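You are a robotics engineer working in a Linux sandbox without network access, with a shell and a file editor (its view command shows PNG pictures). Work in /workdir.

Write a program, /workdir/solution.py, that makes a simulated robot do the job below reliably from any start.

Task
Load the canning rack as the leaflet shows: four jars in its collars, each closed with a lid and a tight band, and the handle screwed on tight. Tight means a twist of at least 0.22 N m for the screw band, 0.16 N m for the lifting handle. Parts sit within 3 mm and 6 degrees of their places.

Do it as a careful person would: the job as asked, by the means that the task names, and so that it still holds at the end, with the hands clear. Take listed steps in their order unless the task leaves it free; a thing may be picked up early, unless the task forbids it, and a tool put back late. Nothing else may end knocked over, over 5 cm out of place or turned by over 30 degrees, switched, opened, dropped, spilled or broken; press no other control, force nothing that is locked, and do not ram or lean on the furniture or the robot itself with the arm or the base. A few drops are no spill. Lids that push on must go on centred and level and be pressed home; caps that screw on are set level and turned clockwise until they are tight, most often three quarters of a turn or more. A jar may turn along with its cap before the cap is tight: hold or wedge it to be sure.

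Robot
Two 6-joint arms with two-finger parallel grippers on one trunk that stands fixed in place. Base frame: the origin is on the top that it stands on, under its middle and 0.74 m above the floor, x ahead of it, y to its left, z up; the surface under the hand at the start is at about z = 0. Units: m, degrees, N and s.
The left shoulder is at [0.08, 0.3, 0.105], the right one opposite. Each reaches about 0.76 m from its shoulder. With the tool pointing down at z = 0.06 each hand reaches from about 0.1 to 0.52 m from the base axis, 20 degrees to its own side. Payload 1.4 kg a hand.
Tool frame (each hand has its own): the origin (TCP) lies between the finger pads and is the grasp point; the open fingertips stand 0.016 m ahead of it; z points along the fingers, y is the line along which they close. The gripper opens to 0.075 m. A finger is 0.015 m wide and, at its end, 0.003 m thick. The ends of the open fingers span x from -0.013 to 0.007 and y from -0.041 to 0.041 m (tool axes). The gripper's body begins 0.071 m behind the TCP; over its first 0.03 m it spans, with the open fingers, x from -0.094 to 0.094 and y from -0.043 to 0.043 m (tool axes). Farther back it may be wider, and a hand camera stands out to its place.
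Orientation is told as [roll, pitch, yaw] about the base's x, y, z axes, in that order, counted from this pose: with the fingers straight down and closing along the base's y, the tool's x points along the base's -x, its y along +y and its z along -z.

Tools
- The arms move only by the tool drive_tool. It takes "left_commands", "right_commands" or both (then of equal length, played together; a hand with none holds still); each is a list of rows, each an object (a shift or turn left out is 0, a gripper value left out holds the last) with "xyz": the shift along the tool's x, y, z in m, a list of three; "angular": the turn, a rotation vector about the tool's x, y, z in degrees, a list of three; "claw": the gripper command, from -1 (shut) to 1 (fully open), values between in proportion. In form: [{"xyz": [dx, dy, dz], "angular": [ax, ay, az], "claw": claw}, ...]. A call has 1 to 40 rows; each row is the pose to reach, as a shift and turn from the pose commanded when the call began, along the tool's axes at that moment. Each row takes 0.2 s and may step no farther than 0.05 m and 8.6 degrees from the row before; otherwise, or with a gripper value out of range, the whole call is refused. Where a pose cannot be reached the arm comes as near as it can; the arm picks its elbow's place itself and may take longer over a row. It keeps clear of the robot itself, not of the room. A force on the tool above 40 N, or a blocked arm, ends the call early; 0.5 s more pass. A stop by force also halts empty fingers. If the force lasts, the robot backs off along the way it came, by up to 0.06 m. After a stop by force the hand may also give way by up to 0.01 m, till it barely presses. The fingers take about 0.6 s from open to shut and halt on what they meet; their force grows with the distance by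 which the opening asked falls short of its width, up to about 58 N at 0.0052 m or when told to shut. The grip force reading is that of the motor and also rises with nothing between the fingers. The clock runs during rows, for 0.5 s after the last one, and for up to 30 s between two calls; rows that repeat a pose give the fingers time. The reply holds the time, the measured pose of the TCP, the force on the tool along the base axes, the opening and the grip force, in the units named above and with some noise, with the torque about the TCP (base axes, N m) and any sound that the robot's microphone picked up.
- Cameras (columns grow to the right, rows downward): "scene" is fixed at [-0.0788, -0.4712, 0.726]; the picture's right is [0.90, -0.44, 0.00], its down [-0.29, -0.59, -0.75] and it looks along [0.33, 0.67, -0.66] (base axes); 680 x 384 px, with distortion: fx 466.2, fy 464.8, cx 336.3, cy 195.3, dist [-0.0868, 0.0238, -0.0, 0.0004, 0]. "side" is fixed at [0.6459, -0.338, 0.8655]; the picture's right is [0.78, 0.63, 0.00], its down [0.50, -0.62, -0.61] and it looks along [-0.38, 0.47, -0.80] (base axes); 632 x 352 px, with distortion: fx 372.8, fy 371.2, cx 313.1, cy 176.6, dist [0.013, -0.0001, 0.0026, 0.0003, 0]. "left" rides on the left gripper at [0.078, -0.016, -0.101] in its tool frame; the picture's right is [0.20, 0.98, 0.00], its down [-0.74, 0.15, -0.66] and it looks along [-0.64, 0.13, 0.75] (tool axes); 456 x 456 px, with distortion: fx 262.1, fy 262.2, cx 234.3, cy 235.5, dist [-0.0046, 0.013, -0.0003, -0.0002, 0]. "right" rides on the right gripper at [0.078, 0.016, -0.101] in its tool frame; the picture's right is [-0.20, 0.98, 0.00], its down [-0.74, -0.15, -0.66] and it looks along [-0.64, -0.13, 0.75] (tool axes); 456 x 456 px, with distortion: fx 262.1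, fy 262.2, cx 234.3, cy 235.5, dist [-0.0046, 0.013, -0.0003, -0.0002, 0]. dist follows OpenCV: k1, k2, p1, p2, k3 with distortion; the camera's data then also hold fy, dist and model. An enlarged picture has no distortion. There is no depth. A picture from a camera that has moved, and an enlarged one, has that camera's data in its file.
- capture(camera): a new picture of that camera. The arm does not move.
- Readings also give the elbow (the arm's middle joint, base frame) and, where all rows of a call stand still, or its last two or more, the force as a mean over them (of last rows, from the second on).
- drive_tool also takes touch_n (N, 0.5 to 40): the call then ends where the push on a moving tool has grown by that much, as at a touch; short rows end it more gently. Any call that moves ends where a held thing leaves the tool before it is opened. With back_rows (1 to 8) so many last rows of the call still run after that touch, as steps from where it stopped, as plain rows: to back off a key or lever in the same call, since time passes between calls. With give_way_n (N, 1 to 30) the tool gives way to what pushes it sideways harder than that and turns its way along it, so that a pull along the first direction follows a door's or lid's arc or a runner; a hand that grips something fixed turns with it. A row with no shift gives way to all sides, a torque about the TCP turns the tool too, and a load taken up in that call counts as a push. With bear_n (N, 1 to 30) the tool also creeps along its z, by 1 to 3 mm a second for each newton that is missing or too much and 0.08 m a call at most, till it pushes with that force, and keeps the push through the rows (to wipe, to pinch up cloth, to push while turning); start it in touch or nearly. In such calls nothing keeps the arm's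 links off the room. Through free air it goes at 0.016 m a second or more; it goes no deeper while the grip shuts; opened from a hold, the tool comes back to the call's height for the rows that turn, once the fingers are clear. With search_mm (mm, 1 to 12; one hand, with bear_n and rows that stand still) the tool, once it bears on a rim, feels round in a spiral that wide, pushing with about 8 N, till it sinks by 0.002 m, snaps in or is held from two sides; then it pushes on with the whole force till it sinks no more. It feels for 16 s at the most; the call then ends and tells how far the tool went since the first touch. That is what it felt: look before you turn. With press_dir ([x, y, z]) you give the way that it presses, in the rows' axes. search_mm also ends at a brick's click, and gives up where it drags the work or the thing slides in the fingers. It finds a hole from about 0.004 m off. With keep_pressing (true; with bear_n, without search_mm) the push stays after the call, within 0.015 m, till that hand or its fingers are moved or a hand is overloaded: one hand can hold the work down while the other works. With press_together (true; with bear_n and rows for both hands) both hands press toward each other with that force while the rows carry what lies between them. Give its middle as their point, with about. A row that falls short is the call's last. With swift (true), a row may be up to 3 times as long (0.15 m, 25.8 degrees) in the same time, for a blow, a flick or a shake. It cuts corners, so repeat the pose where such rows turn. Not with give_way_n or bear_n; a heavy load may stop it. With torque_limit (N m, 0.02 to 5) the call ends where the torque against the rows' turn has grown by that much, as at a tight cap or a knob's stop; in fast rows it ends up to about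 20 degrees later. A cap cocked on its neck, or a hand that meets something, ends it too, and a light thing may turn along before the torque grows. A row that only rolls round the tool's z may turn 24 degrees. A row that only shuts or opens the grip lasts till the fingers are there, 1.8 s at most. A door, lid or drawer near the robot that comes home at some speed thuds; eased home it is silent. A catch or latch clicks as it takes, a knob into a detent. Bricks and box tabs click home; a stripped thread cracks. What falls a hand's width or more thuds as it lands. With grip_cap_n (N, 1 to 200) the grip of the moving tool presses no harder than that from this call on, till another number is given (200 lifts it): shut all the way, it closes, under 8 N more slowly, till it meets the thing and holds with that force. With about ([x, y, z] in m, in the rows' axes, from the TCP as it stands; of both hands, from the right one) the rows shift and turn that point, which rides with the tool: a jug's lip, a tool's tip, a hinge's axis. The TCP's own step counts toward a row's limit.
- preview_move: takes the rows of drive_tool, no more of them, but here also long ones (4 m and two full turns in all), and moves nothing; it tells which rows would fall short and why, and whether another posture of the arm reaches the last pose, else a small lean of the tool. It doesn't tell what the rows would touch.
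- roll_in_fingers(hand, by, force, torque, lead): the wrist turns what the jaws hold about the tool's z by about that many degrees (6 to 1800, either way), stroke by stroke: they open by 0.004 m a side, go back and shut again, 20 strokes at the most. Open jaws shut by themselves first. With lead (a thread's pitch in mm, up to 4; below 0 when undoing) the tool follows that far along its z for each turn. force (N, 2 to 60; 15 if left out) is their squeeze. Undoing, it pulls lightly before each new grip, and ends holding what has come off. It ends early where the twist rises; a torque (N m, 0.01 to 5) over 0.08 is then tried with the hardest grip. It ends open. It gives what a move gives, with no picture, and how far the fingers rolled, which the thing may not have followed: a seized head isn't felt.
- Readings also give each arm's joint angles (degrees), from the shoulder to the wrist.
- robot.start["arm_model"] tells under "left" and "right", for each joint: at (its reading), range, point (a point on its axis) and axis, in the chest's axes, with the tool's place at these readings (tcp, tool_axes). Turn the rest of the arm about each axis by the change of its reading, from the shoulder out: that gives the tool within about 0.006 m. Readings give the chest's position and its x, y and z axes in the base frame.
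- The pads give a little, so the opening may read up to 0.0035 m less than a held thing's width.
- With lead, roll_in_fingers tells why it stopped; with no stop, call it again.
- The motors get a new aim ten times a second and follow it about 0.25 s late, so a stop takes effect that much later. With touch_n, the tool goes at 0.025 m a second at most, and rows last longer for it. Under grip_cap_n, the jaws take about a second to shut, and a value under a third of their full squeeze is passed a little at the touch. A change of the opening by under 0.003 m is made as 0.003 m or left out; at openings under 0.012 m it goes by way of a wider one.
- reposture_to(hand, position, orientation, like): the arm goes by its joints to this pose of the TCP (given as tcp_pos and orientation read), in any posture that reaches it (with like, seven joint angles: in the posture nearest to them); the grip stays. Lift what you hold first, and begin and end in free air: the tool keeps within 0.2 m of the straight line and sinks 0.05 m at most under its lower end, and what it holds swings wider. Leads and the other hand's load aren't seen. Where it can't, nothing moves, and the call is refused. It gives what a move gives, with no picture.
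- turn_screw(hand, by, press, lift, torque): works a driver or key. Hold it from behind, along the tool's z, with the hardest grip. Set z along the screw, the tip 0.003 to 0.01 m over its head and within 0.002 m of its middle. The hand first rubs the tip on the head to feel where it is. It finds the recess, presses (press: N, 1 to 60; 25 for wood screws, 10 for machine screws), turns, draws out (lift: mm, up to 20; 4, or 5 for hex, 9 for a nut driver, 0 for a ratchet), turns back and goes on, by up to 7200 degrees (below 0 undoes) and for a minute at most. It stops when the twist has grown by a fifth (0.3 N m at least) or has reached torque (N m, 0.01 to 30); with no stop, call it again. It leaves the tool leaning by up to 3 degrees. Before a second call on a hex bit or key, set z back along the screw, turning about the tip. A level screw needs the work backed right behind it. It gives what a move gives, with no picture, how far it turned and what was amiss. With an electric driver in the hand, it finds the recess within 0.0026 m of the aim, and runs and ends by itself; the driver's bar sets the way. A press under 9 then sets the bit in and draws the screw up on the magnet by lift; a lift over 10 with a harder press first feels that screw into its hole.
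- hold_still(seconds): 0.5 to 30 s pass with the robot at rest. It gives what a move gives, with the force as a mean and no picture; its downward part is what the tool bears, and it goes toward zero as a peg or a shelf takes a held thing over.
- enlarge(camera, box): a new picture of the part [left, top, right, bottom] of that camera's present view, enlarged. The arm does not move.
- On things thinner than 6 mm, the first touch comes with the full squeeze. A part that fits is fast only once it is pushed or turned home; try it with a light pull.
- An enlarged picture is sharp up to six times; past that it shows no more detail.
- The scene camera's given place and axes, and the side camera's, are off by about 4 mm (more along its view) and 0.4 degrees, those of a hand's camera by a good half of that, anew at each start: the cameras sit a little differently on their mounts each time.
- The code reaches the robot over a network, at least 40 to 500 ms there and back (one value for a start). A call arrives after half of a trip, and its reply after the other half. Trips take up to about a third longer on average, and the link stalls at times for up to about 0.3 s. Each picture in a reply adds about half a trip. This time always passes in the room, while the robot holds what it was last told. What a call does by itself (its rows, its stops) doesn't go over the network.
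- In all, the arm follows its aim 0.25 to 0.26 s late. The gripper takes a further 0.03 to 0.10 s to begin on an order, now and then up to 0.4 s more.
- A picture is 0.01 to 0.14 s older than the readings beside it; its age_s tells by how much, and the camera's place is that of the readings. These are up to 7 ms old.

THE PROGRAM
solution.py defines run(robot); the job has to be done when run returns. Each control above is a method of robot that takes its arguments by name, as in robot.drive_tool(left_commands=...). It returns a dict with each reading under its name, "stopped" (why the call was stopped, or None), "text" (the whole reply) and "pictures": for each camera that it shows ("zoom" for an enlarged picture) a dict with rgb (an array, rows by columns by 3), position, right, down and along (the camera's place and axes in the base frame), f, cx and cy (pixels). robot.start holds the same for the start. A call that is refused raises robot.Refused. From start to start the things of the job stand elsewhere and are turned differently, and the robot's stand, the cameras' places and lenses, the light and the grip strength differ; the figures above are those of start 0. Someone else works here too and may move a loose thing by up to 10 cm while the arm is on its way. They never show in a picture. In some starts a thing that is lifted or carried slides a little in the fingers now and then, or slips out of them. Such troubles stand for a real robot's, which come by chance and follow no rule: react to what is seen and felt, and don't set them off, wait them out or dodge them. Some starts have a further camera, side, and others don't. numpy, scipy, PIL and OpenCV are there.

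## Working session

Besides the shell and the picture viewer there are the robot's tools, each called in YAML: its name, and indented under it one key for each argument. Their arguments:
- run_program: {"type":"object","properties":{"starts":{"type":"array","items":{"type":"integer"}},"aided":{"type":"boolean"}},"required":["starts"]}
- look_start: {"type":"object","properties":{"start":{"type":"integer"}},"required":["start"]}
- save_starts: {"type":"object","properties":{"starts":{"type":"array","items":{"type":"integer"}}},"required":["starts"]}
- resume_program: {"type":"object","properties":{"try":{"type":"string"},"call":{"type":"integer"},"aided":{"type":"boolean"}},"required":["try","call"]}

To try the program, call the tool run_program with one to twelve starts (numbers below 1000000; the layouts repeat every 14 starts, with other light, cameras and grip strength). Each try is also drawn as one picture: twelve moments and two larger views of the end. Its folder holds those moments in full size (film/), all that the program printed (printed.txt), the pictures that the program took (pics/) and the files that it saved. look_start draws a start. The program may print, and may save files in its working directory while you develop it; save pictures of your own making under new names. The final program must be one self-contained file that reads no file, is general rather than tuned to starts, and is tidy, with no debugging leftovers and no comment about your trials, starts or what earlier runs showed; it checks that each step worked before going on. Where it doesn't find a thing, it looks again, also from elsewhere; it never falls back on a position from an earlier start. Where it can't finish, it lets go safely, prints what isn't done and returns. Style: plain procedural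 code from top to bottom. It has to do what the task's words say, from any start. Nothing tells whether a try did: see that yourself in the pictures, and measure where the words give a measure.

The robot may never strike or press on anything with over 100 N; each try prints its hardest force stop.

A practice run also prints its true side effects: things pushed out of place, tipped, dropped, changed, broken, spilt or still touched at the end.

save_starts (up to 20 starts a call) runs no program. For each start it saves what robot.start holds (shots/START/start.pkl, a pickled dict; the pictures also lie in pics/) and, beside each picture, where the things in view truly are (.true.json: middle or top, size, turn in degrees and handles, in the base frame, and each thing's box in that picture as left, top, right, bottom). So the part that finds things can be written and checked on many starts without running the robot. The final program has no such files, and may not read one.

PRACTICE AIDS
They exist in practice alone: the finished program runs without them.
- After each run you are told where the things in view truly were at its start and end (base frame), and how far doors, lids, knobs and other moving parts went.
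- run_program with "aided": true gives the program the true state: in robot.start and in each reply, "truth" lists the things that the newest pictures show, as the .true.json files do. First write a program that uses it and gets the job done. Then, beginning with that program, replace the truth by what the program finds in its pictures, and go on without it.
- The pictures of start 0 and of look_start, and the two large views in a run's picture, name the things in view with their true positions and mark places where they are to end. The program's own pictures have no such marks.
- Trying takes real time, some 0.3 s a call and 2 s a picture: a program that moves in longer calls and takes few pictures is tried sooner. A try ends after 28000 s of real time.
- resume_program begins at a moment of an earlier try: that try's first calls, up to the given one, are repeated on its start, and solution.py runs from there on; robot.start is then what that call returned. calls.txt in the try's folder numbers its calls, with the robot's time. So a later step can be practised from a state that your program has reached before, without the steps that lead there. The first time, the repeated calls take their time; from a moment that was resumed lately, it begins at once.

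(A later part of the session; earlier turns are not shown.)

```bash
cd /workdir && cat src/p8_screw.py src/p9_run.py
```

```text
# ---------------------------------------------------------------- screwing

# For each thread: the grip, the opening between strokes, the TCP's height over the part's foot, and the pitch.
THREADS = {"band": {"grip": "band", "opening": 0.068, "height": 0.0135, "pitch": 0.004},
           "handle": {"grip": "knob", "opening": 0.046, "height": 0.098, "pitch": 0.00125}}


def turning_range(world, arm, centre, opening):
    """The yaws from and to which the upright hand can turn clockwise about a point in one stroke."""
    obstacles, balls = obstacles_for(world, arm, centre, parked=True), hand_balls(arm["hand"], opening)
    yaws = bearing(arm["hand"], centre)[0] + np.radians(np.arange(130, -131, -5))
    good = []
    for yaw in yaws:
        q = joints_for(arm, (centre, tool_axes(yaw)))
        near, _, links = gaps(world, obstacles, arm_balls(arm, q, balls)) if joint_room(q) > 0.06 else (-1, 0, -1)
        good.append(near > 0.004 and links > 0)
    labels, count = ndimage.label(good)
    run = yaws[labels == 1 + np.argmax(np.bincount(labels)[1:])] if count else yaws[:1]
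    return run[0], run[-1]


def turner_for(world, centre, opening):
    """The arm with the longest stroke about a point, and that stroke's first and last yaw."""
    arm, first, last = max(((arm, *turning_range(world, arm, centre, opening)) for arm in world["arms"].values()),
                           key=lambda choice: choice[1] - choice[2] - bearing(choice[0]["hand"], centre)[1])
    if first - last < np.radians(35):
        raise RuntimeError("no hand has room to turn at the rack")
    return arm, first, last


def yaw_now(arm):
    """The hand's yaw, counted so that it does not jump within the wrist's range."""
    position, axes = tcp_pose(arm)
    direction = bearing(arm["hand"], position)[0]
    return direction + wrap(np.arctan2(-axes[0, 1], axes[1, 1]) - direction)


def turn_about(arm, centre, yaw, step=7.0, **options):
    """Turn the hand about the vertical through centre to this yaw. Returns why it stopped, or None."""
    start, (position, axes) = read_pose(arm["reply"], arm["hand"]), tcp_pose(arm)
    angle = yaw - yaw_now(arm)
    spins = [turn(UP * each) for each in np.linspace(0, angle, min(int(abs(np.degrees(angle)) / step) + 2, 41))[1:]]
    poses = [(centre + spin @ (position - centre), spin @ axes) for spin in spins]
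    return drive(arm, [row_to(start, forward(arm["hand"], joints_for(arm, pose))) for pose in poses], **options)


def pushing(arm, pose, force):
    """The pose to command so that the soft joints, held at this pose, push with that force."""
    q = joints_for(arm, pose)
    tip = forward(arm["hand"], q)[0]
    torques = np.array([(forward(arm["hand"], q + 1e-5 * joint)[0] - tip) @ force / 1e-5 for joint in np.eye(6)])
    return forward(arm["hand"], q + torques / JOINT_STIFFNESS)


def wedge_and_turn(arm, angle):
    """Turn the gripped band while its jar is pressed down and wedged sideways in the collar.

    Returns the greatest twist that was felt.
    """
    position, axes = tcp_pose(arm)

    def command(spin, side):
        turned = turn(-UP * spin) @ axes
        return pushing(arm, (position, turned), turned[:, 0] * side)

    drive(arm, [{}] * 6, bear_n=30)
    stages = [(0, 0)] + [(spin, 5) for spin in np.linspace(0, angle, 5)] + [(angle, 0)]
    twists = []
    for before, after in zip(stages, stages[1:]):
        rows = [row_to(command(*before), command(*stage)) for stage in np.linspace(before, after, 6)[1:]]
        if drive(arm, rows, bear_n=30 if after[1] else 15):
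            break
        twists.append(reading(arm, "moment")[2])
    drive(arm, [{}] * 6, bear_n=2)
    return max(twists, default=0)


def straddle(world, kind, foot_of):
    """Bring an open hand down round a part that was set on its thread; foot_of() tells where that is.

    Returns the arm, the first and last yaw of its stroke, and the part as seen.
    """
    thread = THREADS[kind]
    for _ in range(3):
        arm, first, last = turner_for(world, foot_of() + UP * thread["height"], thread["opening"])
        above, hover = way_up(arm, (foot_of() + UP * thread["height"], tool_axes(first)), kind)
        travel(world, arm, hover, thread["opening"])
        seen = sight_on_thread(arm, upright(kind, foot_of()), False)
        if seen["score"] > 0.3:
            slide(arm, above or hover)
            lower(arm, (seen["place"] + UP * (thread["height"] + 0.002), tool_axes(first)), 0.025)
            return arm, first, last, seen
        find_rack_again(world, arm)
    raise RuntimeError(f"the {kind} is not to be seen on its thread")


def sight_on_thread(arm, part, depth):
    view = look_at(arm, part["place"] + UP * 0.9 * THREADS[part["kind"]]["height"], 0.045)
    if part["kind"] == "band":
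        return fit_part(view, part, depth=depth)
    return fit_knob(view, part, np.eye(3)[:2], depth)


def screw_down(arm, first, last, part, turned=0.0):
    """Run a part down its thread stroke by stroke, tighten it, and leave it."""
    kind, thread = part["kind"], THREADS[part["kind"]]
    needed = 2 * np.pi * THREAD_TRAVEL / thread["pitch"] + np.radians(80)
    stopped, tight = None, False
    for _ in range(int(2 * needed / (first - last)) + 6):
        part = sight_on_thread(arm, part, True)
        height = part["place"][2] - SEAT[kind]
        if part["score"] < 0.25:
            break
        settle(arm, (part["place"] + UP * (thread["height"] + 0.002 - 0.6 * np.clip(height, 0, THREAD_TRAVEL)), tool_axes(first)))
        seated = height < 0.0025 and (turned > needed or bool(stopped))
        set_fingers(arm, 0, grip_cap_n=200 if seated else 25)
        if not holds(arm, thread["grip"]):
            break
        start = yaw_now(arm)
        if seated and kind == "band":
            tight = wedge_and_turn(arm, min(first - last, np.radians(48))) > 0.15
        else:
            drive(arm, [{}] * 3, bear_n=12)
            if kind == "band":
                turn_about(arm, part["place"], max(last, first - max(needed + 0.2 - turned, 2)), bear_n=12)
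            elif seated:
                tight = bool(turn_about(arm, part["place"], max(last, first - np.radians(80)), 2.5, bear_n=12, torque_limit=0.28))
            else:
                stopped = turn_about(arm, part["place"], last, bear_n=12, torque_limit=0.16)
        stroke = start - yaw_now(arm)
        turned += stroke
        set_fingers(arm, thread["opening"])
        if tight:
            break
        turn_about(arm, part["place"], first, 7.8)
        part["place"] = at_height(part["place"], SEAT[kind] + max(height - stroke / (2 * np.pi) * thread["pitch"], 0))
    set_fingers(arm, thread["opening"])
    rise(arm, kind)
    if not tight:
        raise RuntimeError(f"the {kind} would not screw down tight")


def screw_band(world, slot):
    screw_down(*straddle(world, "band", lambda: set_down_place(world, slot, "band")))
    world["tight"].add(slot)


# ---------------------------------------------------------------- the handle

KNOB_IN_HAND = np.array([-0.003, 0.0, GRIPS["knob"]["ahead"]])


def knob_grip(handle, toward):
    """The pose whose fingers lie along the handle and hold its knob, with the camera on the side toward."""
    y = unit(np.cross(-handle["axis"], toward))
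    axes = np.stack([np.cross(y, -handle["axis"]), y, -handle["axis"]], 1)
    return handle["place"] + handle["axis"] * GRIPS["knob"]["height"] - axes @ KNOB_IN_HAND, axes


def knob_grips(held):
    """The other hand's grips on the knob that keep clear of the hand on the shaft, in that hand's frame."""
    giving, taking = (np.concatenate([hand_balls(hand, GRIPS[grip]["opening"]) for hand in HANDS]) for grip in ("handle", "knob"))
    grips = [knob_grip(held, knob_grip(held, -UP)[1] @ turn(UP * spin)[:, 0]) for spin in np.radians([0, 35, -35, 70, -70])]
    return [grip for grip in grips if ball_gap(giving, np.c_[grip[0] + taking[:, :3] @ grip[1].T, taking[:, 3]]) > 0.008]


def shaft_grip(world, arm, handle):
    """The least cost of gripping the lying handle by its shaft, and the pose for that."""
    obstacles = obstacles_for(world, arm, middle_of(handle), parked=True)
    along = unit(handle["axis"] * [1, 1, 0])
    fingers = hand_balls(arm["hand"], GRIPS["handle"]["width"])
    choices = [(np.inf, None)]
    for way, lean, tilt in product((0, 180), (0, 12, -12, 24, -24, 34), (0, 10, -10, 20, -20)):
        axes = turn(along * np.radians(tilt)) @ tool_axes(np.arctan2(along[1], along[0]) + np.radians(way), np.radians(lean))
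        pose = grip_pose(handle, axes)
        held = held_by(pose, handle)
        if ball_gap(fingers, part_balls(held)[[0, -1]]) > 0 and knob_grips(held):
            choices.append((pose_cost(world, arm, obstacles, pose, held) + (lean / 25) ** 2 + (tilt / 14) ** 2, pose))
    return min(choices, key=lambda choice: choice[0])


def backed(pose, by):
    return pose[0] - by * pose[1][:, 2], pose[1]


def meeting(world, giver, taker):
    """The two hands' poses for passing the handle, where both arms have the most room."""
    plain, grips = knob_grip(giver["held"], -UP), knob_grips(giver["held"])
    balls = hand_balls(taker["hand"], GRIPS["knob"]["opening"])
    choices = []
    for x, y, z, heading, lean, twist in product((0.22, 0.3, 0.38), (-0.07, 0, 0.07), (0.2, 0.26), (30, 55, 80, 105),
                                                 (35, 55, 75, 95), range(60, 301, 30)):
        axes = tool_axes(-SIDE[taker["hand"]] * np.radians(heading), np.radians(lean)) @ turn(UP * np.radians(twist))
        pose = compose((np.array([x, y, z]), axes), invert(plain))
        room = joint_room(joints_for(giver, pose))
        for grip in grips * bool(room > 0.1):
            choices.append((min(room, joint_room(joints_for(taker, compose(pose, grip)))), pose, compose(pose, grip)))
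    obstacles = [obstacles_for(world, arm, parked=True) for arm in (giver, taker)]

    def cost(choice):
        joints = [[joints_for(arm, backed(pose, by)) for by in (0, 0.06)] for arm, pose in zip((giver, taker), choice[1:])]
        giving, taking = arm_balls(giver, joints[0][0], tool_balls(giver)), arm_balls(taker, joints[1][0], balls)
        links = min(ball_gap(giving[-9:], taking), ball_gap(giving, taking[-9:]))
        lowest = min((each[:-8, 2] - each[:-8, 3]).min() for each in (giving, taking))
        return (crowding(world, obstacles[0], giving) + crowding(world, obstacles[1], taking) + 100 * max(0.03 - links, 0)
                + 100 * max(0.1 - lowest, 0) + 10 * max(0.4 - min(map(joint_room, joints[0] + joints[1])), 0))

    best = min(sorted(choices, key=lambda choice: -choice[0])[:80], key=cost, default=None)
    if best is None or cost(best) > 6:
        raise RuntimeError("the hands have no room to pass the handle")
    return best[1:]


def hand_over(world, giver, taker):
    """Pass the handle from the hand that holds its shaft to the other, which takes its knob."""
    poses = meeting(world, giver, taker)
    travel(world, giver, poses[0])
    for _ in range(3):
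        if not holds(giver):
            let_slip(world, giver)
            return False
        handle = moved_part(tcp_pose(giver), giver["held"])
        pose = knob_grip(handle, poses[1][1][:, 0])
        go_to(world, taker, backed(pose, 0.06), GRIPS["knob"]["opening"])
        slide(taker, backed(pose, 0.035))
        seen = fit_knob(look_at(taker, handle["place"] + 0.095 * handle["axis"], 0.045), handle, pose[1].T[:2])
        handle = seen if seen["score"] > 0.25 else handle
        pose = knob_grip(handle, pose[1][:, 0])
        settle(taker, backed(pose, 0.035))
        if creep(taker, pose, pose[1][:, 2], 0) < 0.006:
            settle(taker, pose, 0.001, 2)
            set_fingers(taker, 0, grip_cap_n=GRIPS["knob"]["force"])
        if holds(taker, "knob"):
            giver["held"], taker["held"] = None, {**held_by(pose, handle, "knob"), "level": TOOL_DOWN}
            set_fingers(giver, 0.04)
            slide(giver, backed(tcp_pose(giver), 0.06))
            return True
        set_fingers(taker, GRIPS["knob"]["opening"])
        slide(taker, backed(pose, 0.06))
    set_aside(world, giver, giver)
    return False


def with_socket_at(arm, point, yaw):
    """The most upright pose that the arm reaches with the held handle's socket at a point, or None."""
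    axes = turn(np.cross(tool_axes(yaw) @ arm["held"]["axis"], UP)) @ tool_axes(yaw)
    direction = bearing(arm["hand"], point)[0]
    leaning = [turn(lean * np.array([np.sin(direction), -np.cos(direction), 0])) @ axes for lean in np.radians(np.arange(0, 31, 2))]
    return next((pose for pose in ((point - each @ arm["held"]["place"], each) for each in leaning) if reaches(arm, pose, 0.05)), None)


def way_to_stud(arm, stud, yaws):
    """The poses down to the stud at the first of these yaws that allows them all, the last one upright."""
    for yaw in yaws:
        way = [with_socket_at(arm, at_height(stud, z), yaw) for z in (0.088, 0.075, 0.06, 0.045, 0.03, SEAT["handle"] + THREAD_TRAVEL)]
        if all(way) and (way[-2][1] @ arm["held"]["axis"])[2] > 0.999:
            return way, yaw
    raise RuntimeError("the stud is out of reach")


def sits_on_stud(world, arm, pose):
    """Whether the held handle has sunk to this pose and its socket is seen right over the stud."""
    view = look_at(arm, world["rack"][0], 0.045)
    track_stud(world, view)
    seat = at_height(world["rack"][0], SEAT["handle"] + THREAD_TRAVEL)
    places = level_grid(seat, 0.01, 0.0005).reshape(-1, 3)
    scores = outline_score({**view, "held": None}, "socket", places, UP, 1.5)
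    return tcp_pose(arm)[0][2] < pose[0][2] + 0.004 and scores.max() > 0.25 and apart(places[scores.argmax()], seat) < 0.0018


def put_on_stud(world, arm, first, last):
    """Set the handle, held by its knob, on the stud. Returns whether it sits there."""
    for _ in range(4):
        way, yaw = way_to_stud(arm, world["rack"][0], np.arange(first, last + 0.5, -0.2))
        if travel(world, arm, way[0]) or not holds(arm):
            break
        measure_held(arm)
        if not track_rack(world, look(arm)):
            find_rack_again(world, arm)
            continue
        way, yaw = way_to_stud(arm, world["rack"][0], np.arange(yaw, last + 0.5, -0.2))
        follow(arm, [joints_for(arm, pose) for pose in way[:4]], 0.012)
        measure_held(arm)
        track_stud(world, look_at(arm, world["rack"][0], 0.045))
        way, yaw = way_to_stud(arm, world["rack"][0], np.arange(yaw, last + 0.5, -0.2))
        lower(arm, way[-1], 0.012)
        if holds(arm) and sits_on_stud(world, arm, way[-1]):
            return True
        if holds(arm) and feel_home(arm, way[-1]) < 0.004 and sits_on_stud(world, arm, way[-1]):
            return True
        follow(arm, [joints_for(arm, pose) for pose in [raised(tcp_pose(arm), 0.015)] + way[-3::-1]], 0.015)
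    if holds(arm):
        set_aside(world, arm, other_arm(world, arm))
    else:
        let_slip(world, arm)
    return False


def mount_handle(world):
    """Do the next thing that brings the handle on to the stud and makes it tight."""
    thread = THREADS["handle"]
    if world["handle_on"]:
        screw_down(*straddle(world, "handle", lambda: at_height(world["rack"][0], SEAT["handle"] + THREAD_TRAVEL / 2)))
        world["tight"].add("handle")
        return
    handles = loose_parts(world, "handle", 1)
    if not handles:
        raise RuntimeError("the handle was not found")
    grips = {hand: shaft_grip(world, arm, handles[0]) for hand, arm in world["arms"].items()}
    plans = []
    for taker in world["arms"].values():
        first, last = turning_range(world, taker, at_height(world["rack"][0], SEAT["handle"] + 0.104), thread["opening"])
        slowness = 8 / (first - last) if first - last > 1 else np.inf
        plans += [(grips[arm["hand"]][0] + slowness + DETOUR["handle"] * (arm is taker), arm, taker, first, last)
                  for arm in world["arms"].values()]
    cost, arm, taker, first, last = min(plans, key=lambda plan: plan[0])
    if cost > 2 * COSTLY:
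        forget(world, handles[0])
        raise RuntimeError("the handle or the stud is out of reach")
    if not pick_up(world, arm, handles[0], grips[arm["hand"]][1]):
        return
    if arm is taker:
        set_aside(world, arm, other_arm(world, arm))
    elif hand_over(world, arm, taker) and put_on_stud(world, taker, first, last):
        handle = upright("handle", moved_part(tcp_pose(taker), taker["held"])["place"])
        world["handle_on"], start = True, yaw_now(taker)
        drive(taker, [{}] * 3, bear_n=8)
        turn_about(taker, handle["place"], last, bear_n=8, torque_limit=0.16)
        taker["held"], turned = None, start - yaw_now(taker)
        set_fingers(taker, thread["opening"])
        turn_about(taker, handle["place"], first, 7.8)
        screw_down(taker, first, last, handle, turned)
        world["tight"].add("handle")


# ---------------------------------------------------------------- the job

def make_world(robot):
    nothing = np.zeros(MAP_GRID.shape[:2])
    return {"arms": make_arms(robot), "rack": None, "calibrated": False, "views": [], "chroma": {}, "parts": [],
            "bare": nothing > 0, "to_tall": nothing, "to_low": nothing, "failed": [],
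            "load": ["collar"] * 4, "handle_on": False, "tight": set()}


def left_to_do(world):
    """What is not done yet, in the leaflet's order."""
    stack = ["collar", "jar", "lid", "band"]
    missing = [kind for kind in stack for top in world["load"] if stack.index(top) < stack.index(kind) and kind != "band"]
    return missing + ["band"] * len({0, 1, 2, 3} - world["tight"]) + ["handle"] * ("handle" not in world["tight"])


def take_next_step(world):
    kind = left_to_do(world)[0]
    loose = [slot for slot, top in enumerate(world["load"]) if top == "band" and slot not in world["tight"]]
    if not world["calibrated"]:
        get_bearings(world)
    elif loose:
        screw_band(world, loose[0])
    elif kind == "handle":
        mount_handle(world)
    else:
        fill_slot(world, kind)


def free_hands(world):
    """Set down whatever is held, and draw both arms away from the work."""
    for arm in world["arms"].values():
        if arm["held"]:
            set_aside(world, arm, arm)
    for arm in world["arms"].values():
        park(world, arm)


def work(world, troubles):
    """Take step after step. Returns why the job cannot be finished, or None when it is done."""
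    failures = 0
    for _ in range(60):
        try:
            if failures:
                free_hands(world)
            take_next_step(world)
            failures = 0
        except troubles as trouble:
            failures += 1
            if failures == 3:
                return str(trouble)
        if not left_to_do(world):
            return None
    return "too many attempts failed"


def run(robot):
    world = make_world(robot)
    troubles = (RuntimeError, robot.Refused)
    reason = work(world, troubles)
    if reason:
        print(f"Not finished, as {reason}. Still to be fitted: {', '.join(left_to_do(world))}.")
    else:
        print("The rack is loaded: four jars with lids and tight bands, and the handle is tight.")
    try:
        free_hands(world)
    except troubles as trouble:
        print(f"The hands could not be drawn clear, as {trouble}.")
```

```bash
cd /workdir && cat lib.py && cat t53.py && cat t55.py && cat t50.py && cat exp.py
```

```text
import glob,pickle,json,sys
for f in sorted(glob.glob('/workdir/src/p*.py')): exec(open(f).read())
np.set_printoptions(suppress=True,linewidth=200,precision=3)
def bgr(v,s=1):
    im=np.ascontiguousarray(np.clip(v['rgb'],0,255).astype(np.uint8)[...,::-1])
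    return cv2.resize(im,None,fx=s,fy=s,interpolation=cv2.INTER_CUBIC) if s!=1 else im
def draw(im,v,pts,col=(0,255,0),s=1,closed=False,t=1):
    u=(project(v,np.asarray(pts,float))+0.5)*s-0.5
    cv2.polylines(im,[np.round(u*16).astype(np.int32)],closed,col,t,cv2.LINE_AA,4)
def tile(ims,cols):
    h=max(i.shape[0] for i in ims); w=max(i.shape[1] for i in ims); rows=(len(ims)+cols-1)//cols
    out=np.zeros((rows*h,cols*w,3),np.uint8)
    for k,i in enumerate(ims): out[k//cols*h:k//cols*h+i.shape[0],k%cols*w:k%cols*w+i.shape[1]]=i
    return out
def label(im,s,p=(3,14),col=(0,255,255)): cv2.putText(im,s,p,0,0.45,col,1,cv2.LINE_AA); return im
def load(f):
    """survey data with calibrated poses and truth mapped into the calibrated frame"""
    D=pickle.load(open(f,'rb')); C=pickle.load(open('/workdir/tmp/cal.pkl','rb'))
    if f in C: D.update(C[f])
    else:
        t=D['rack_truth']; r=D['rack']; R=turn(UP*wrap(4*(np.arctan2(r[1][1,0],r[1][0,0])-np.radians(t['yaw'])))/4); D['T']=(r[0]-R@at_height(t['centre'],0),R)
    R=D['T'][1]
    for v in D['views']+D['close']:
        h=v['hand']; e=D['errors'][h]; v['rgb']=v['rgb'].astype(np.float32); v['raw']=v['pose']; v.setdefault('held',None); v.setdefault('opening',0.075)
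        v['pose']=compose(true_pose(h,e,v['read']),camera_mount(h,e))
        for x in v['truth']: x['c']=D['T'][0]+R@np.array(x['centre'])
        if 'aim' in v:
            c=[x for x in v['truth'] if x['name']==v['tag']]
            v['it']=min(c,key=lambda x:np.linalg.norm(np.array(x['centre'])-v['aim'])) if c else None
    return D
FILES=list(pickle.load(open('/workdir/tmp/cal.pkl','rb')))
def run_views(d,ck=None):
    """calibrated whole-picture hand views of a run"""
    from PIL import Image
    f=sorted(glob.glob(f'/workdir/runs/{d}/ckpt/*.pkl'),key=lambda f:int(f.split('/')[-1][:-4]))[0]
    w,D=pickle.load(open(f,'rb')); out=[]
    for f in sorted(glob.glob(f'/workdir/runs/{d}/pics/*_left.png')+glob.glob(f'/workdir/runs/{d}/pics/*_right.png'),key=lambda f:int(f.split('/')[-1].split('_')[0])):
        h=f.split('_')[-1][:-4]; j=json.load(open(f[:-3]+'json')); j['rgb']=np.array(Image.open(f).convert('RGB'))
        v=fixed_view(j); read=compose(v['pose'],invert(camera_mount(h,np.zeros(17)))); e=w['arms'][h]['errors']
        v.update(pose=compose(true_pose(h,e,read),camera_mount(h,e)),hand=h,read=read,opening=0.075,held=None,name=d+':'+f.split('/')[-1][:-4]); out.append(v)
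    return w,D,out
def fit_views(kind,dirs,held=None):
    out=[]
    for d in dirs:
        for f in sorted(glob.glob(f'/workdir/runs/{d}/views/*_fit.pkl')):
            v=pickle.load(open(f,'rb'))
            if v['part']['kind']!=kind: continue
            v.setdefault('held',None); v['rgb']=v['rgb'].astype(np.float32); v['name']=f.split('/')[3][4:]+':'+f.split('/')[-1][:4].lstrip('0')
            inhand=v['guess']['place'][2]>0.075
            if held is not None and inhand!=held: continue
            nm={'jar':'currant jelly jar','lid':'sealing lid','band':'screw band'}.get(kind)
            c=[t for t in v['truth'] if t['name']==nm]
            if c and v['T']:
                for t in c: t['c']=v['T'][0]+v['T'][1]@np.array(t['centre'])
                v['it']=min(c,key=lambda t:np.linalg.norm(t['c']-v['guess']['place']-UP*HEIGHT[kind]/2))
            out.append(v)
    return out
def show(v,p,size=420,col=(0,255,0),im=None,txt=None):
    s=size/v['rgb'].shape[0]
    if im is None: im=cv2.resize(bgr(v),None,fx=s,fy=s,interpolation=cv2.INTER_CUBIC)
    if p is not None:
        pts,_=outline(p['kind'],p['place'],p['axis'],v['pose'][0])
        for u in (project(v,pts)+0.5)*s-0.5: cv2.circle(im,tuple(int(x*16) for x in u),20,col,-1,cv2.LINE_AA,4)
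    return label(im,txt if txt is not None else f"{v.get('name','')} {p.get('score',0) if p else 0:.2f}")
R36=['030_start3','030_start5','036_start6','036_start7','036_start9','036_start11']
from lib import *
def fit_held(view, part, closing):
    forward_ = unit(np.cross(closing, UP))
    height = GRIPS[part["kind"]]["height"]
    ahead, down, tip = np.mgrid[-0.008:0.0081:0.002, -0.004:0.0201:0.002, -0.4:0.41:0.08].reshape(3, -1, 1)
    axes = unit(part["axis"] + tip * forward_)
    places = part["place"] + ahead * forward_ - down * UP + (part["axis"] - axes) * height
    scores = outline_score(view, part["kind"], places, axes, 5) - (np.abs(ahead) + np.abs(down) + 0.04 * np.abs(tip))[:, 0]
    fits = [fit_part(view, {**part, "place": places[k], "axis": axes[k]}, depth=True, swings=forward_, pivot=height) for k in np.argsort(-scores)[:3]]
    return max(fits, key=lambda fit: fit["score"])
import time
bad=[]
for kind in ('jar','lid','band'):
  for v in fit_views(kind,R36,True):
    if 'it' not in v: continue
    M=camera_mount(v['hand'],np.zeros(17)); y=(v['pose'][1]@M[1].T)[:,1]
    t0=time.time(); p=fit_held(v,v['guess'],y); t=v['it']
    e=p['place']+p['axis']*HEIGHT[kind]/2-t['c']; e0=v['part']['place']+v['part']['axis']*HEIGHT[kind]/2-t['c']
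    print(f"{kind:4s} {v['name']:12s} old {v['part']['score']:.2f} {np.round(e0*1000,1)} new {p['score']:.2f} {np.round(e*1000,1)} tilt {np.degrees(np.arccos(p['axis'][2])):.1f} true {t['tilt']} slid {np.round((p['place']-v['guess']['place'])*1000,1)} {time.time()-t0:.1f}s")
    if np.abs(e).max()>0.0028 or p['score']<0.27: bad.append(show(v,p,340))
if bad: cv2.imwrite('tmp/a.png',tile(bad[:12],4))
from lib import *
import multiprocessing as mp
H=[v for v in fit_views('jar',R36,True) if 'it' in v]
T=[v for v in fit_views('jar',R36,False) if 'it' in v and v['it']['tilt']<3][::2]
def wide(view, part, closing):
    forward_ = unit(np.cross(closing, UP))
    ahead, down = np.mgrid[-0.006:0.0061:0.002, -0.004:0.0201:0.002].reshape(2, -1, 1)
    places = part["place"] + ahead * forward_ - down * UP
    scores = outline_score(view, part["kind"], places, part['axis'], 5)
    return fit_part(view, {**part, "place": places[scores.argmax()]}, depth=True)
R0=list(RIMS['jar']); F0=list(FLANKS['jar'])
VAR={'old':(R0,F0),
 'foot':(R0+[(0.005,0.0255,-1,-0.2)],F0),
 'foot+flank':(R0+[(0.005,0.0255,-1,-0.2)],F0+[(0.008,0.0255,0.045,0.0255)]),
 'foot+flank+sh':(R0+[(0.005,0.0255,-1,-0.2),(0.0575,0.0203,-1,-0.3)],F0+[(0.008,0.0255,0.045,0.0255),(0.049,0.025,0.054,0.0215)]),
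 'jelly':(R0[:3]+[(0.005,0.0255,-1,-0.2),(0.0575,0.0203,-1,-0.3)],[(0.008,0.0255,0.045,0.0255),(0.049,0.025,0.054,0.0215)])}
def job(n):
    RIMS['jar'],FLANKS['jar']=VAR[n]; out=[n]
    E=[];S=[]
    for v in H:
        M=camera_mount(v['hand'],np.zeros(17)); y=(v['pose'][1]@M[1].T)[:,1]
        a=fit_part(v,v['guess'],depth=True); b=wide(v,v['guess'],y); p=b if b['score']>a['score']+0.04 else a
        e=(p['place']+p['axis']*0.032-v['it']['c'])*1000; E.append(e); S.append(p['score'])
        if np.abs(e).max()>2.8: out.append(f"   {v['name']} {a['score']:.2f} {b['score']:.2f} {np.round(e,1)}")
    out.append(f"hand: med {np.round(np.median(np.abs(E),0),1)} mean {np.round(np.mean(E,0),1)} score min {min(S):.2f} med {np.median(S):.2f}")
    P=[fit_resting(v,v['guess']) for v in T]; E=[(p['place']+UP*0.032-v['it']['c'])*1000 for p,v in zip(P,T)]; S=[p['score'] for p in P]
    out.append(f"table: med {np.round(np.median(np.abs(E),0),1)} max {np.round(np.max(np.abs(E),0),1)} score low {np.round(np.sort(S)[:4],2)} med {np.median(S):.2f}")
    return '\n'.join(out)
with mp.Pool(2) as P: print(*P.map(job,VAR),sep='\n')
from lib import *
import re
O=pickle.load(open('runs/037_start6/prev.pkl','rb'))
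arm={'hand':'right','errors':np.zeros(17)}
rows=[]
for pose,q,t in O:
    if 'joint' in t or ', ' in t.split('(')[0]: continue
    m=re.search(r'short by ([\d.]+) m',t); s=float(m.group(1)) if m else 0
    P=forward('right',q)
    B=hand_balls('right',0.075); W=np.c_[P[0]+B[:,:3]@P[1].T,B[:,3]]
    ab=arm_balls(arm,q-SAG*bearing('right',P[0])[1],B)
    d=W[:,:3]-arm_base('right')
    rows.append((s,ball_gap(ab[:-9],ab[-4:]),bearing('right',P[0])[1],np.degrees(bearing('right',P[0])[0]),P[0][2],*np.degrees(q),d,B[:,3]))
s=np.array([r[0] for r in rows]); g=np.array([r[1] for r in rows])
print('bad',(s>0).sum(),'of',len(s))
print('links gap: bad max',np.sort(g[s>0])[-5:],' good min',np.sort(g[s==0])[:5])
# capsule on base axis
best=[]
for h in np.arange(0.0,0.2,0.01):
  for off in (0,0.01,0.02):
   for ox in (-0.01,0,0.01):
    f=[]
    for r in rows:
        d,rad=r[-2:]; sw=np.radians(r[5]); c=np.array([off*np.cos(sw)+ox,off*np.sin(sw)])
        f.append((np.hypot(np.linalg.norm(d[:,:2]-c,axis=1),np.maximum(d[:,2]-h,0))-rad).min())
    f=np.array(f); e=min(((((f<t)!=(s>0)).sum(),t) for t in np.arange(0,0.15,0.001))); best.append((e,h,off,ox))
best.sort(); print(best[:6])
for r in sorted(rows,key=lambda r:(round(r[4],2),r[2])):
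    if r[0]>0 and r[2]>0.13 or r[0]==0 and r[2]<0.112: print(f"short {r[0]*1000:3.0f} gap {r[1]*1000:4.0f} r {r[2]*1000:.0f} sw {r[3]:4.0f} z {r[4]*1000:.0f} q {np.round(r[5:11])}")
print('=====')
from itertools import product
best=[]
Ds=np.array([r[-2] for r in rows]); rad=rows[0][-1]
bad=s>0
for h,py,pr,ox in product(np.arange(0.0,0.16,0.02),np.arange(0,0.11,0.01),(0,),(-0.02,-0.01,0,0.01)):
    f=np.min([(np.hypot(np.linalg.norm(Ds[...,:2]-[ox,sy*py],axis=2),np.maximum(Ds[...,2]-h,0))-rad).min(1) for sy in(-1,0,1)],0)
    for t1 in (-0.008,-0.004,0,0.004):
        e=min(((((f<t)|(g<t1))!=bad).sum(),t) for t in np.arange(0,0.1,0.002)); best.append((e,h,py,ox,t1))
best.sort(); print(*best[:8],sep='\n')
(e,t),h,py,ox,t1=best[0]
f=np.min([(np.hypot(np.linalg.norm(Ds[...,:2]-[ox,sy*py],axis=2),np.maximum(Ds[...,2]-h,0))-rad).min(1) for sy in(-1,0,1)],0)
for r,ff in zip(rows,f):
    if ((ff<t)|(r[1]<t1))!=(r[0]>0): print(f"short {r[0]*1000:3.0f} gap {r[1]*1000:4.0f} box {(ff-t)*1000:4.0f} r {r[2]*1000:.0f} sw {r[3]:4.0f} z {r[4]*1000:.0f} q {np.round(r[5:11])}")
def main(robot):
    world=make_world(robot)
    rack=[t for t in robot.start['truth'] if t['name']=='canning rack'][0]['centre']
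    if rack[0]>0.33:
        arm=world['arms']['right']; out=[]
        follow(arm,[joints_for(arm,stance('right',0,0.2,0.12,0))])
        now=read_pose(arm['reply'],'right'); rng=np.random.default_rng(0)
        for i in range(500):
            sw=rng.choice([-90,-60,-30,0,40,80]); r=rng.uniform(0.08,0.17); z=rng.choice([0.0165,0.036,0.045,0.08,0.12]); lean=rng.choice([0,0,10,-10,20]); roll=rng.uniform(-100,100)
            p=stance('right',sw,r,z,0); d=bearing('right',p[0])[0]; pose=(p[0],tool_axes(d+np.radians(roll),np.radians(lean)))
            if not reaches(arm,pose,0.05): continue
            qs=[joints_for(arm,stance('right',sw*f,0.2,0.12,0)) for f in (0.33,0.66,1)]+[joints_for(arm,(stance('right',sw,0.2,0.12,0)[0],pose[1])),joints_for(arm,pose)]
            try: t=robot.preview_move(right_commands=[row_to(now,forward('right',q)) for q in qs])
            except robot.Refused as e: log('refused',e); continue
            out.append((pose,qs[-1],t['text']))
            if i<12: log(sw,round(r,3),z,lean,round(roll),t['text'][:500],list(t.keys()))
        pickle.dump(out,open('prev.pkl','wb'))
    else:
        get_bearings(world)
        part=min((p for p in world['parts'] if p['kind']=='jar'),key=lambda p:apart(p['place'],[0.465,0.02,0]))
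        checkpoint(world)
        arm=world['arms']['left']
        cost,pose=best_pose(world,arm,held_by(grip_pose(part,tool_axes(0,np.radians(10))),part),part['place'])
        log(cost,pdesc(arm,pose))
        pick_up(world,arm,part,pose)
```

```bash
cd /workdir && ls runs | tail -12 && ls runs/037_start7 runs/037_start7/ckpt && cut -c1-260 runs/037_start7/log.txt | tail -50
```

```text
035_start0
035_start1
035_start10
035_start2
035_start4
035_start8
036_start11
036_start6
036_start7
036_start9
037_start6
037_start7
runs/037_start7:
all.txt
calls.txt
ckpt
film
film.png
log.txt
pics
printed.txt
solution.py

runs/037_start7/ckpt:
79.pkl
[  53   65.9]     fit ['left'] [324.5 120.5   0. ] 0.65
[  69   93.6]     fit ['right'] [321.7 116.3   0. ] 0.8
[  69   93.6]     fit ['left', 'right'] [322.1 118.3   0. ] 0.74
[  69   93.6]   calibrated True [322.1 118.3   0. ] -2.1657338489668043
[  69   93.6]   frame [4.7 3.7 0. ] -1.1656534236617033
[  79  128.4]   part band [181.8 311.    0. ] 0.77
[  79  128.4]   part band [353.5 -62.    0. ] 0.79
[  79  128.4]   part band [ 466.  -156.6    0. ] 0.73
[  79  128.4]   part band [392.2 466.9   0. ] 0.85
[  79  128.4]   part handle [ 218.2 -240.4    9.2] 0.75
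[  79  128.4]   part jar [399.6 352.3   0. ] 0.67
[  79  128.4]   part jar [464.7  19.5   0. ] 0.41
[  79  128.4]   part jar [142.6 186.6   0. ] 0.77
[  79  128.4]   part jar [307.6 276.3   0. ] 0.61
[  79  128.4]   part lid [284.2 393.4  24. ] 0.65
[  79  128.4]   part lid [279.7 479.   24. ] 0.64
[  79  128.4]   part lid [ 288.4 -294.    24. ] 0.75
[  79  128.4] CKPT 79 ['collar', 'collar', 'collar', 'collar']
[  79  128.4] inf l [465.4  19.9  44.9] q [-36.  60.  32.  95.   9. 108.] lean 10
[  82  138.5] pick_up False l [291.1 144.5 133.8] q [-36.   2.  99.  86.   9. 108.] lean 10 F [-1.2, 0.9, -2.4] M [0.01, -0.01, 0.0] w 0.075 g 0.1
[  82  138.5] END
```

```bash
cd /workdir && grep -n -B6 "pick_up False" runs/036_start7/log.txt | cut -c1-230 | head -70
```

```text
158-[ 291  458.2] put_in_slot False
159-[ 291  458.2] CKPT 291 ['jar', 'collar', 'jar', 'collar']
160-[ 291  458.2] errand jar [356.9 300.4   0. ] l [356.9 300.4  45. ] q [  0.  19. 102.  63.  -1.  -3.] lean 0 slot 3 cpu 2.3
161-[ 296  466.4]   fit jar@[357.5 300.2   0. ] sc 0.73 err [-2.3  0.4  0. ] tilt 0 yaw 102.0 moved [0.9 0.4 0. ]
162-[ 301  474.7]      STOP {} stopped in row 5 (left hand): the held thing left the tool; the commanded pose is now the measured one
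163-[ 301  474.7]   let_slip l [358.1 301.5 107.2] q [ 1. 17. 90. 77. -1. -3.] lean 0 F [-0.9, -1.2, -2.1] M [0.04, -0.06, -0.02] w 0.0428 g 0.1
164:[ 304  477.5] pick_up False l [287.2 300.1 170.8] q [  1. -12. 104.  76.  -1.  -4.] lean 15 F [2.2, -0.1, 1.3] M [0.02, -0.02, -0.01] w 0.075 g 0.1
165-[ 304  477.5] CKPT 304 ['jar', 'collar', 'jar', 'collar']
166-[ 304  477.5] errand jar [363.1 297.1   0. ] l [363.1 297.1  45. ] q [  4.  19. 101.  63.  -1. -31.] lean 0 slot 3 cpu 2.4
167-[ 309  486.7]   fit jar@[363.6 295.9   0. ] sc 0.70 err [-2.2 -0.9  0. ] tilt 0 yaw 102.0 moved [ 0.4 -0.7  0. ]
168-[ 315  496.1]      STOP {} stopped in row 5 (left hand): the held thing left the tool; the commanded pose is now the measured one
169-[ 315  496.1]   let_slip l [362.8 294.5 119. ] q [  3.  16.  88.  79.  -1. -32.] lean 0 F [1.7, 0.8, 0.0] M [0.08, 0.04, -0.01] w 0.036 g 0.1
170:[ 318  499.2] pick_up False l [291.8 295.1 169.2] q [ -1. -11. 104.  76.  -1.  -4.] lean 15 F [1.4, -0.2, 0.7] M [0.01, -0.05, 0.05] w 0.075 g 0.1
--
366-[ 610  958.1] put_in_slot False
367-[ 610  958.1] CKPT 610 ['jar', 'collar', 'jar', 'collar']
368-[ 610  958.1] errand jar [360.1 298.8   0. ] l [360.1 298.8  45. ] q [ -4.  18. 102.  63.  -1.  25.] lean 0 slot 3 cpu 3.0
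369-[ 615  967.4]   fit jar@[361.  299.6   0. ] sc 0.71 err [-2.8  0.8  0. ] tilt 0 yaw 137.0 moved [0.1 0.2 0. ]
370-[ 621  977.1]      STOP {} stopped in row 5 (left hand): the held thing left the tool; the commanded pose is now the measured one
371-[ 621  977.1]   let_slip l [361.8 297.  103.5] q [-4. 16. 91. 76. -1. 25.] lean 0 F [2.0, 0.2, 0.4] M [0.01, -0.04, 0.02] w 0.035 g 0.0
372:[ 624  980.3] pick_up False l [290.5 297.1 169.8] q [ -0. -11. 104.  76.  -1.  -3.] lean 15 F [-0.9, 1.1, -2.0] M [0.0, 0.0, -0.06] w 0.0747 g 0.0
--
400-[ 667 1053.0] put_in_slot False
401-[ 667 1053.0] CKPT 667 ['jar', 'collar', 'jar', 'collar']
402-[ 667 1053.0] errand jar [359.4 301.5   0. ] l [359.4 301.5  45. ] q [ -6.  15. 107.  62.  -1.  54.] lean 0 slot 3 cpu 2.6
403-[ 672 1061.2]   fit jar@[360.1 300.    0. ] sc 0.77 err [-1.7  0.2  0. ] tilt 0 yaw 141.0 moved [ 0.4 -0.5  0. ]
404-[ 680 1073.1]      STOP {} stopped in row 7 (left hand): the held thing left the tool; the commanded pose is now the measured one
405-[ 680 1073.1]   let_slip l [361.2 299.8 135.2] q [-6. 12. 89. 82. -1. 53.] lean 0 F [-1.0, -0.2, -0.1] M [-0.06, 0.02, 0.04] w 0.0363 g 0.0
406:[ 683 1077.1] pick_up False l [291.1 299.1 169.3] q [  0. -11. 104.  76.  -1.  -3.] lean 15 F [-0.7, 0.6, -1.6] M [-0.01, -0.02, 0.0] w 0.075 g 0.1
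--
432-[ 716 1133.7]     lower to l [360. 300.  45.] q [  7.  15. 107.  62.  -1. -60.] lean 0
433-[ 722 1141.1]     left 0.5 l [358.6 300.9  45.5] q [  8.  14. 107.  62.  -1. -60.] lean 0 F [-2.2, -0.7, -0.1] M [0.01, -0.01, 0.05] w 0.0546 g 21.9
434-[ 725 1144.0] put_in_slot False
435-[ 725 1144.0] CKPT 725 ['jar', 'collar', 'jar', 'collar']
436-[ 725 1144.0] errand jar [365.4 292.9   0. ] l [365.4 292.9  45. ] q [  6.  16. 105.  62.  -1. -60.] lean 0 slot 3 cpu 2.4
437-[ 730 1151.9]   fit jar@[368.8 294.7   0. ] sc 0.25 err [-4.  -4.9  4. ] tilt 90 yaw 155.0 moved [3.1 2.4 0. ]
438:[ 732 1153.5] pick_up False l [368.  293.2 133.7] q [  6.  14.  88.  82.  -1. -60.] lean 0 F [1.1, -0.1, 0.3] M [0.01, 0.03, -0.02] w 0.0747 g 0.1
439-[ 732 1153.5] CKPT 732 ['jar', 'collar', 'jar', 'collar']
440-[ 732 1153.5] errand jar [465.3  20.3   0. ] l [464.6  19.9  44.9] q [-42.  48.  57.  76. -10. 101.] lean 10 slot 1 cpu 2.0
441-[ 737 1167.3]   fit jar@[466.7  19.    0. ] sc 0.82 err [1.2 1.3 0. ] tilt 0 yaw -144.0 moved [0.6 0.1 0. ]
442:[ 747 1177.0] pick_up False l [411.6  51.9 133.7] q [-44.  32.  64.  85. -10. 100.] lean 10 F [2.2, -3.6, 1.5] M [-0.03, 0.0, 0.0] w 0.0747 g 0.1
443-[ 747 1177.0] CKPT 747 ['jar', 'collar', 'jar', 'collar']
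444-[ 747 1177.0] errand jar [465.8  18.9   0. ] r [464.1  18.7  44.7] q [39. 52. 48. 65.  9. 32.] lean 20 slot 3 cpu 1.9
445-[ 753 1196.0]   fit jar@[464.9  21.4   0. ] sc 0.51 err [-0.6  3.6  0. ] tilt 0 yaw -144.0 moved [-1.4  2.5  0. ]
446:[ 759 1201.9] pick_up False r [435.9   4.7 133.8] q [40. 46. 37. 81.  9. 32.] lean 20 F [3.0, 3.0, 0.8] M [0.02, 0.04, -0.01] w 0.075 g 0.0
447-[ 759 1201.9] CKPT 759 ['jar', 'collar', 'jar', 'collar']
448-[ 759 1201.9] errand jar [465.6  20.7   0. ] l [464.9  20.2  44.9] q [-42.  48.  57.  76. -10. 101.] lean 10 slot 1 cpu 2.1
449-[ 765 1221.7]   fit jar@[468.   20.7   0. ] sc 0.84 err [2.6 2.9 0. ] tilt 0 yaw -144.0 moved [ 0.6 -0.2  0. ]
450:[ 774 1230.6] pick_up False l [411.4  53.9 136.2] q [-43.  31.  65.  85. -10. 100.] lean 10 F [2.4, -3.0, 0.7] M [-0.04, -0.04, -0.03] w 0.0747 g 0.1
451-[ 774 1230.6] CKPT 774 ['jar', 'collar', 'jar', 'collar']
452-[ 774 1230.6] errand jar [465.8  18.6   0. ] r [464.1  18.5  44.7] q [39. 52. 48. 65.  9. 32.] lean 20 slot 3 cpu 2.1
453-[ 780 1251.0]   fit jar@[465.1  20.7   0. ] sc 0.44 err [-0.3  2.9  0. ] tilt 0 yaw -144.0 moved [-0.6  1.9  0. ]
454:[ 788 1258.5] pick_up False r [440.2   7.8 132.4] q [40. 49. 31. 83.  9. 32.] lean 20 F [0.7, 0.4, -1.2] M [0.0, -0.02, 0.02] w 0.075 g 0.0
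```

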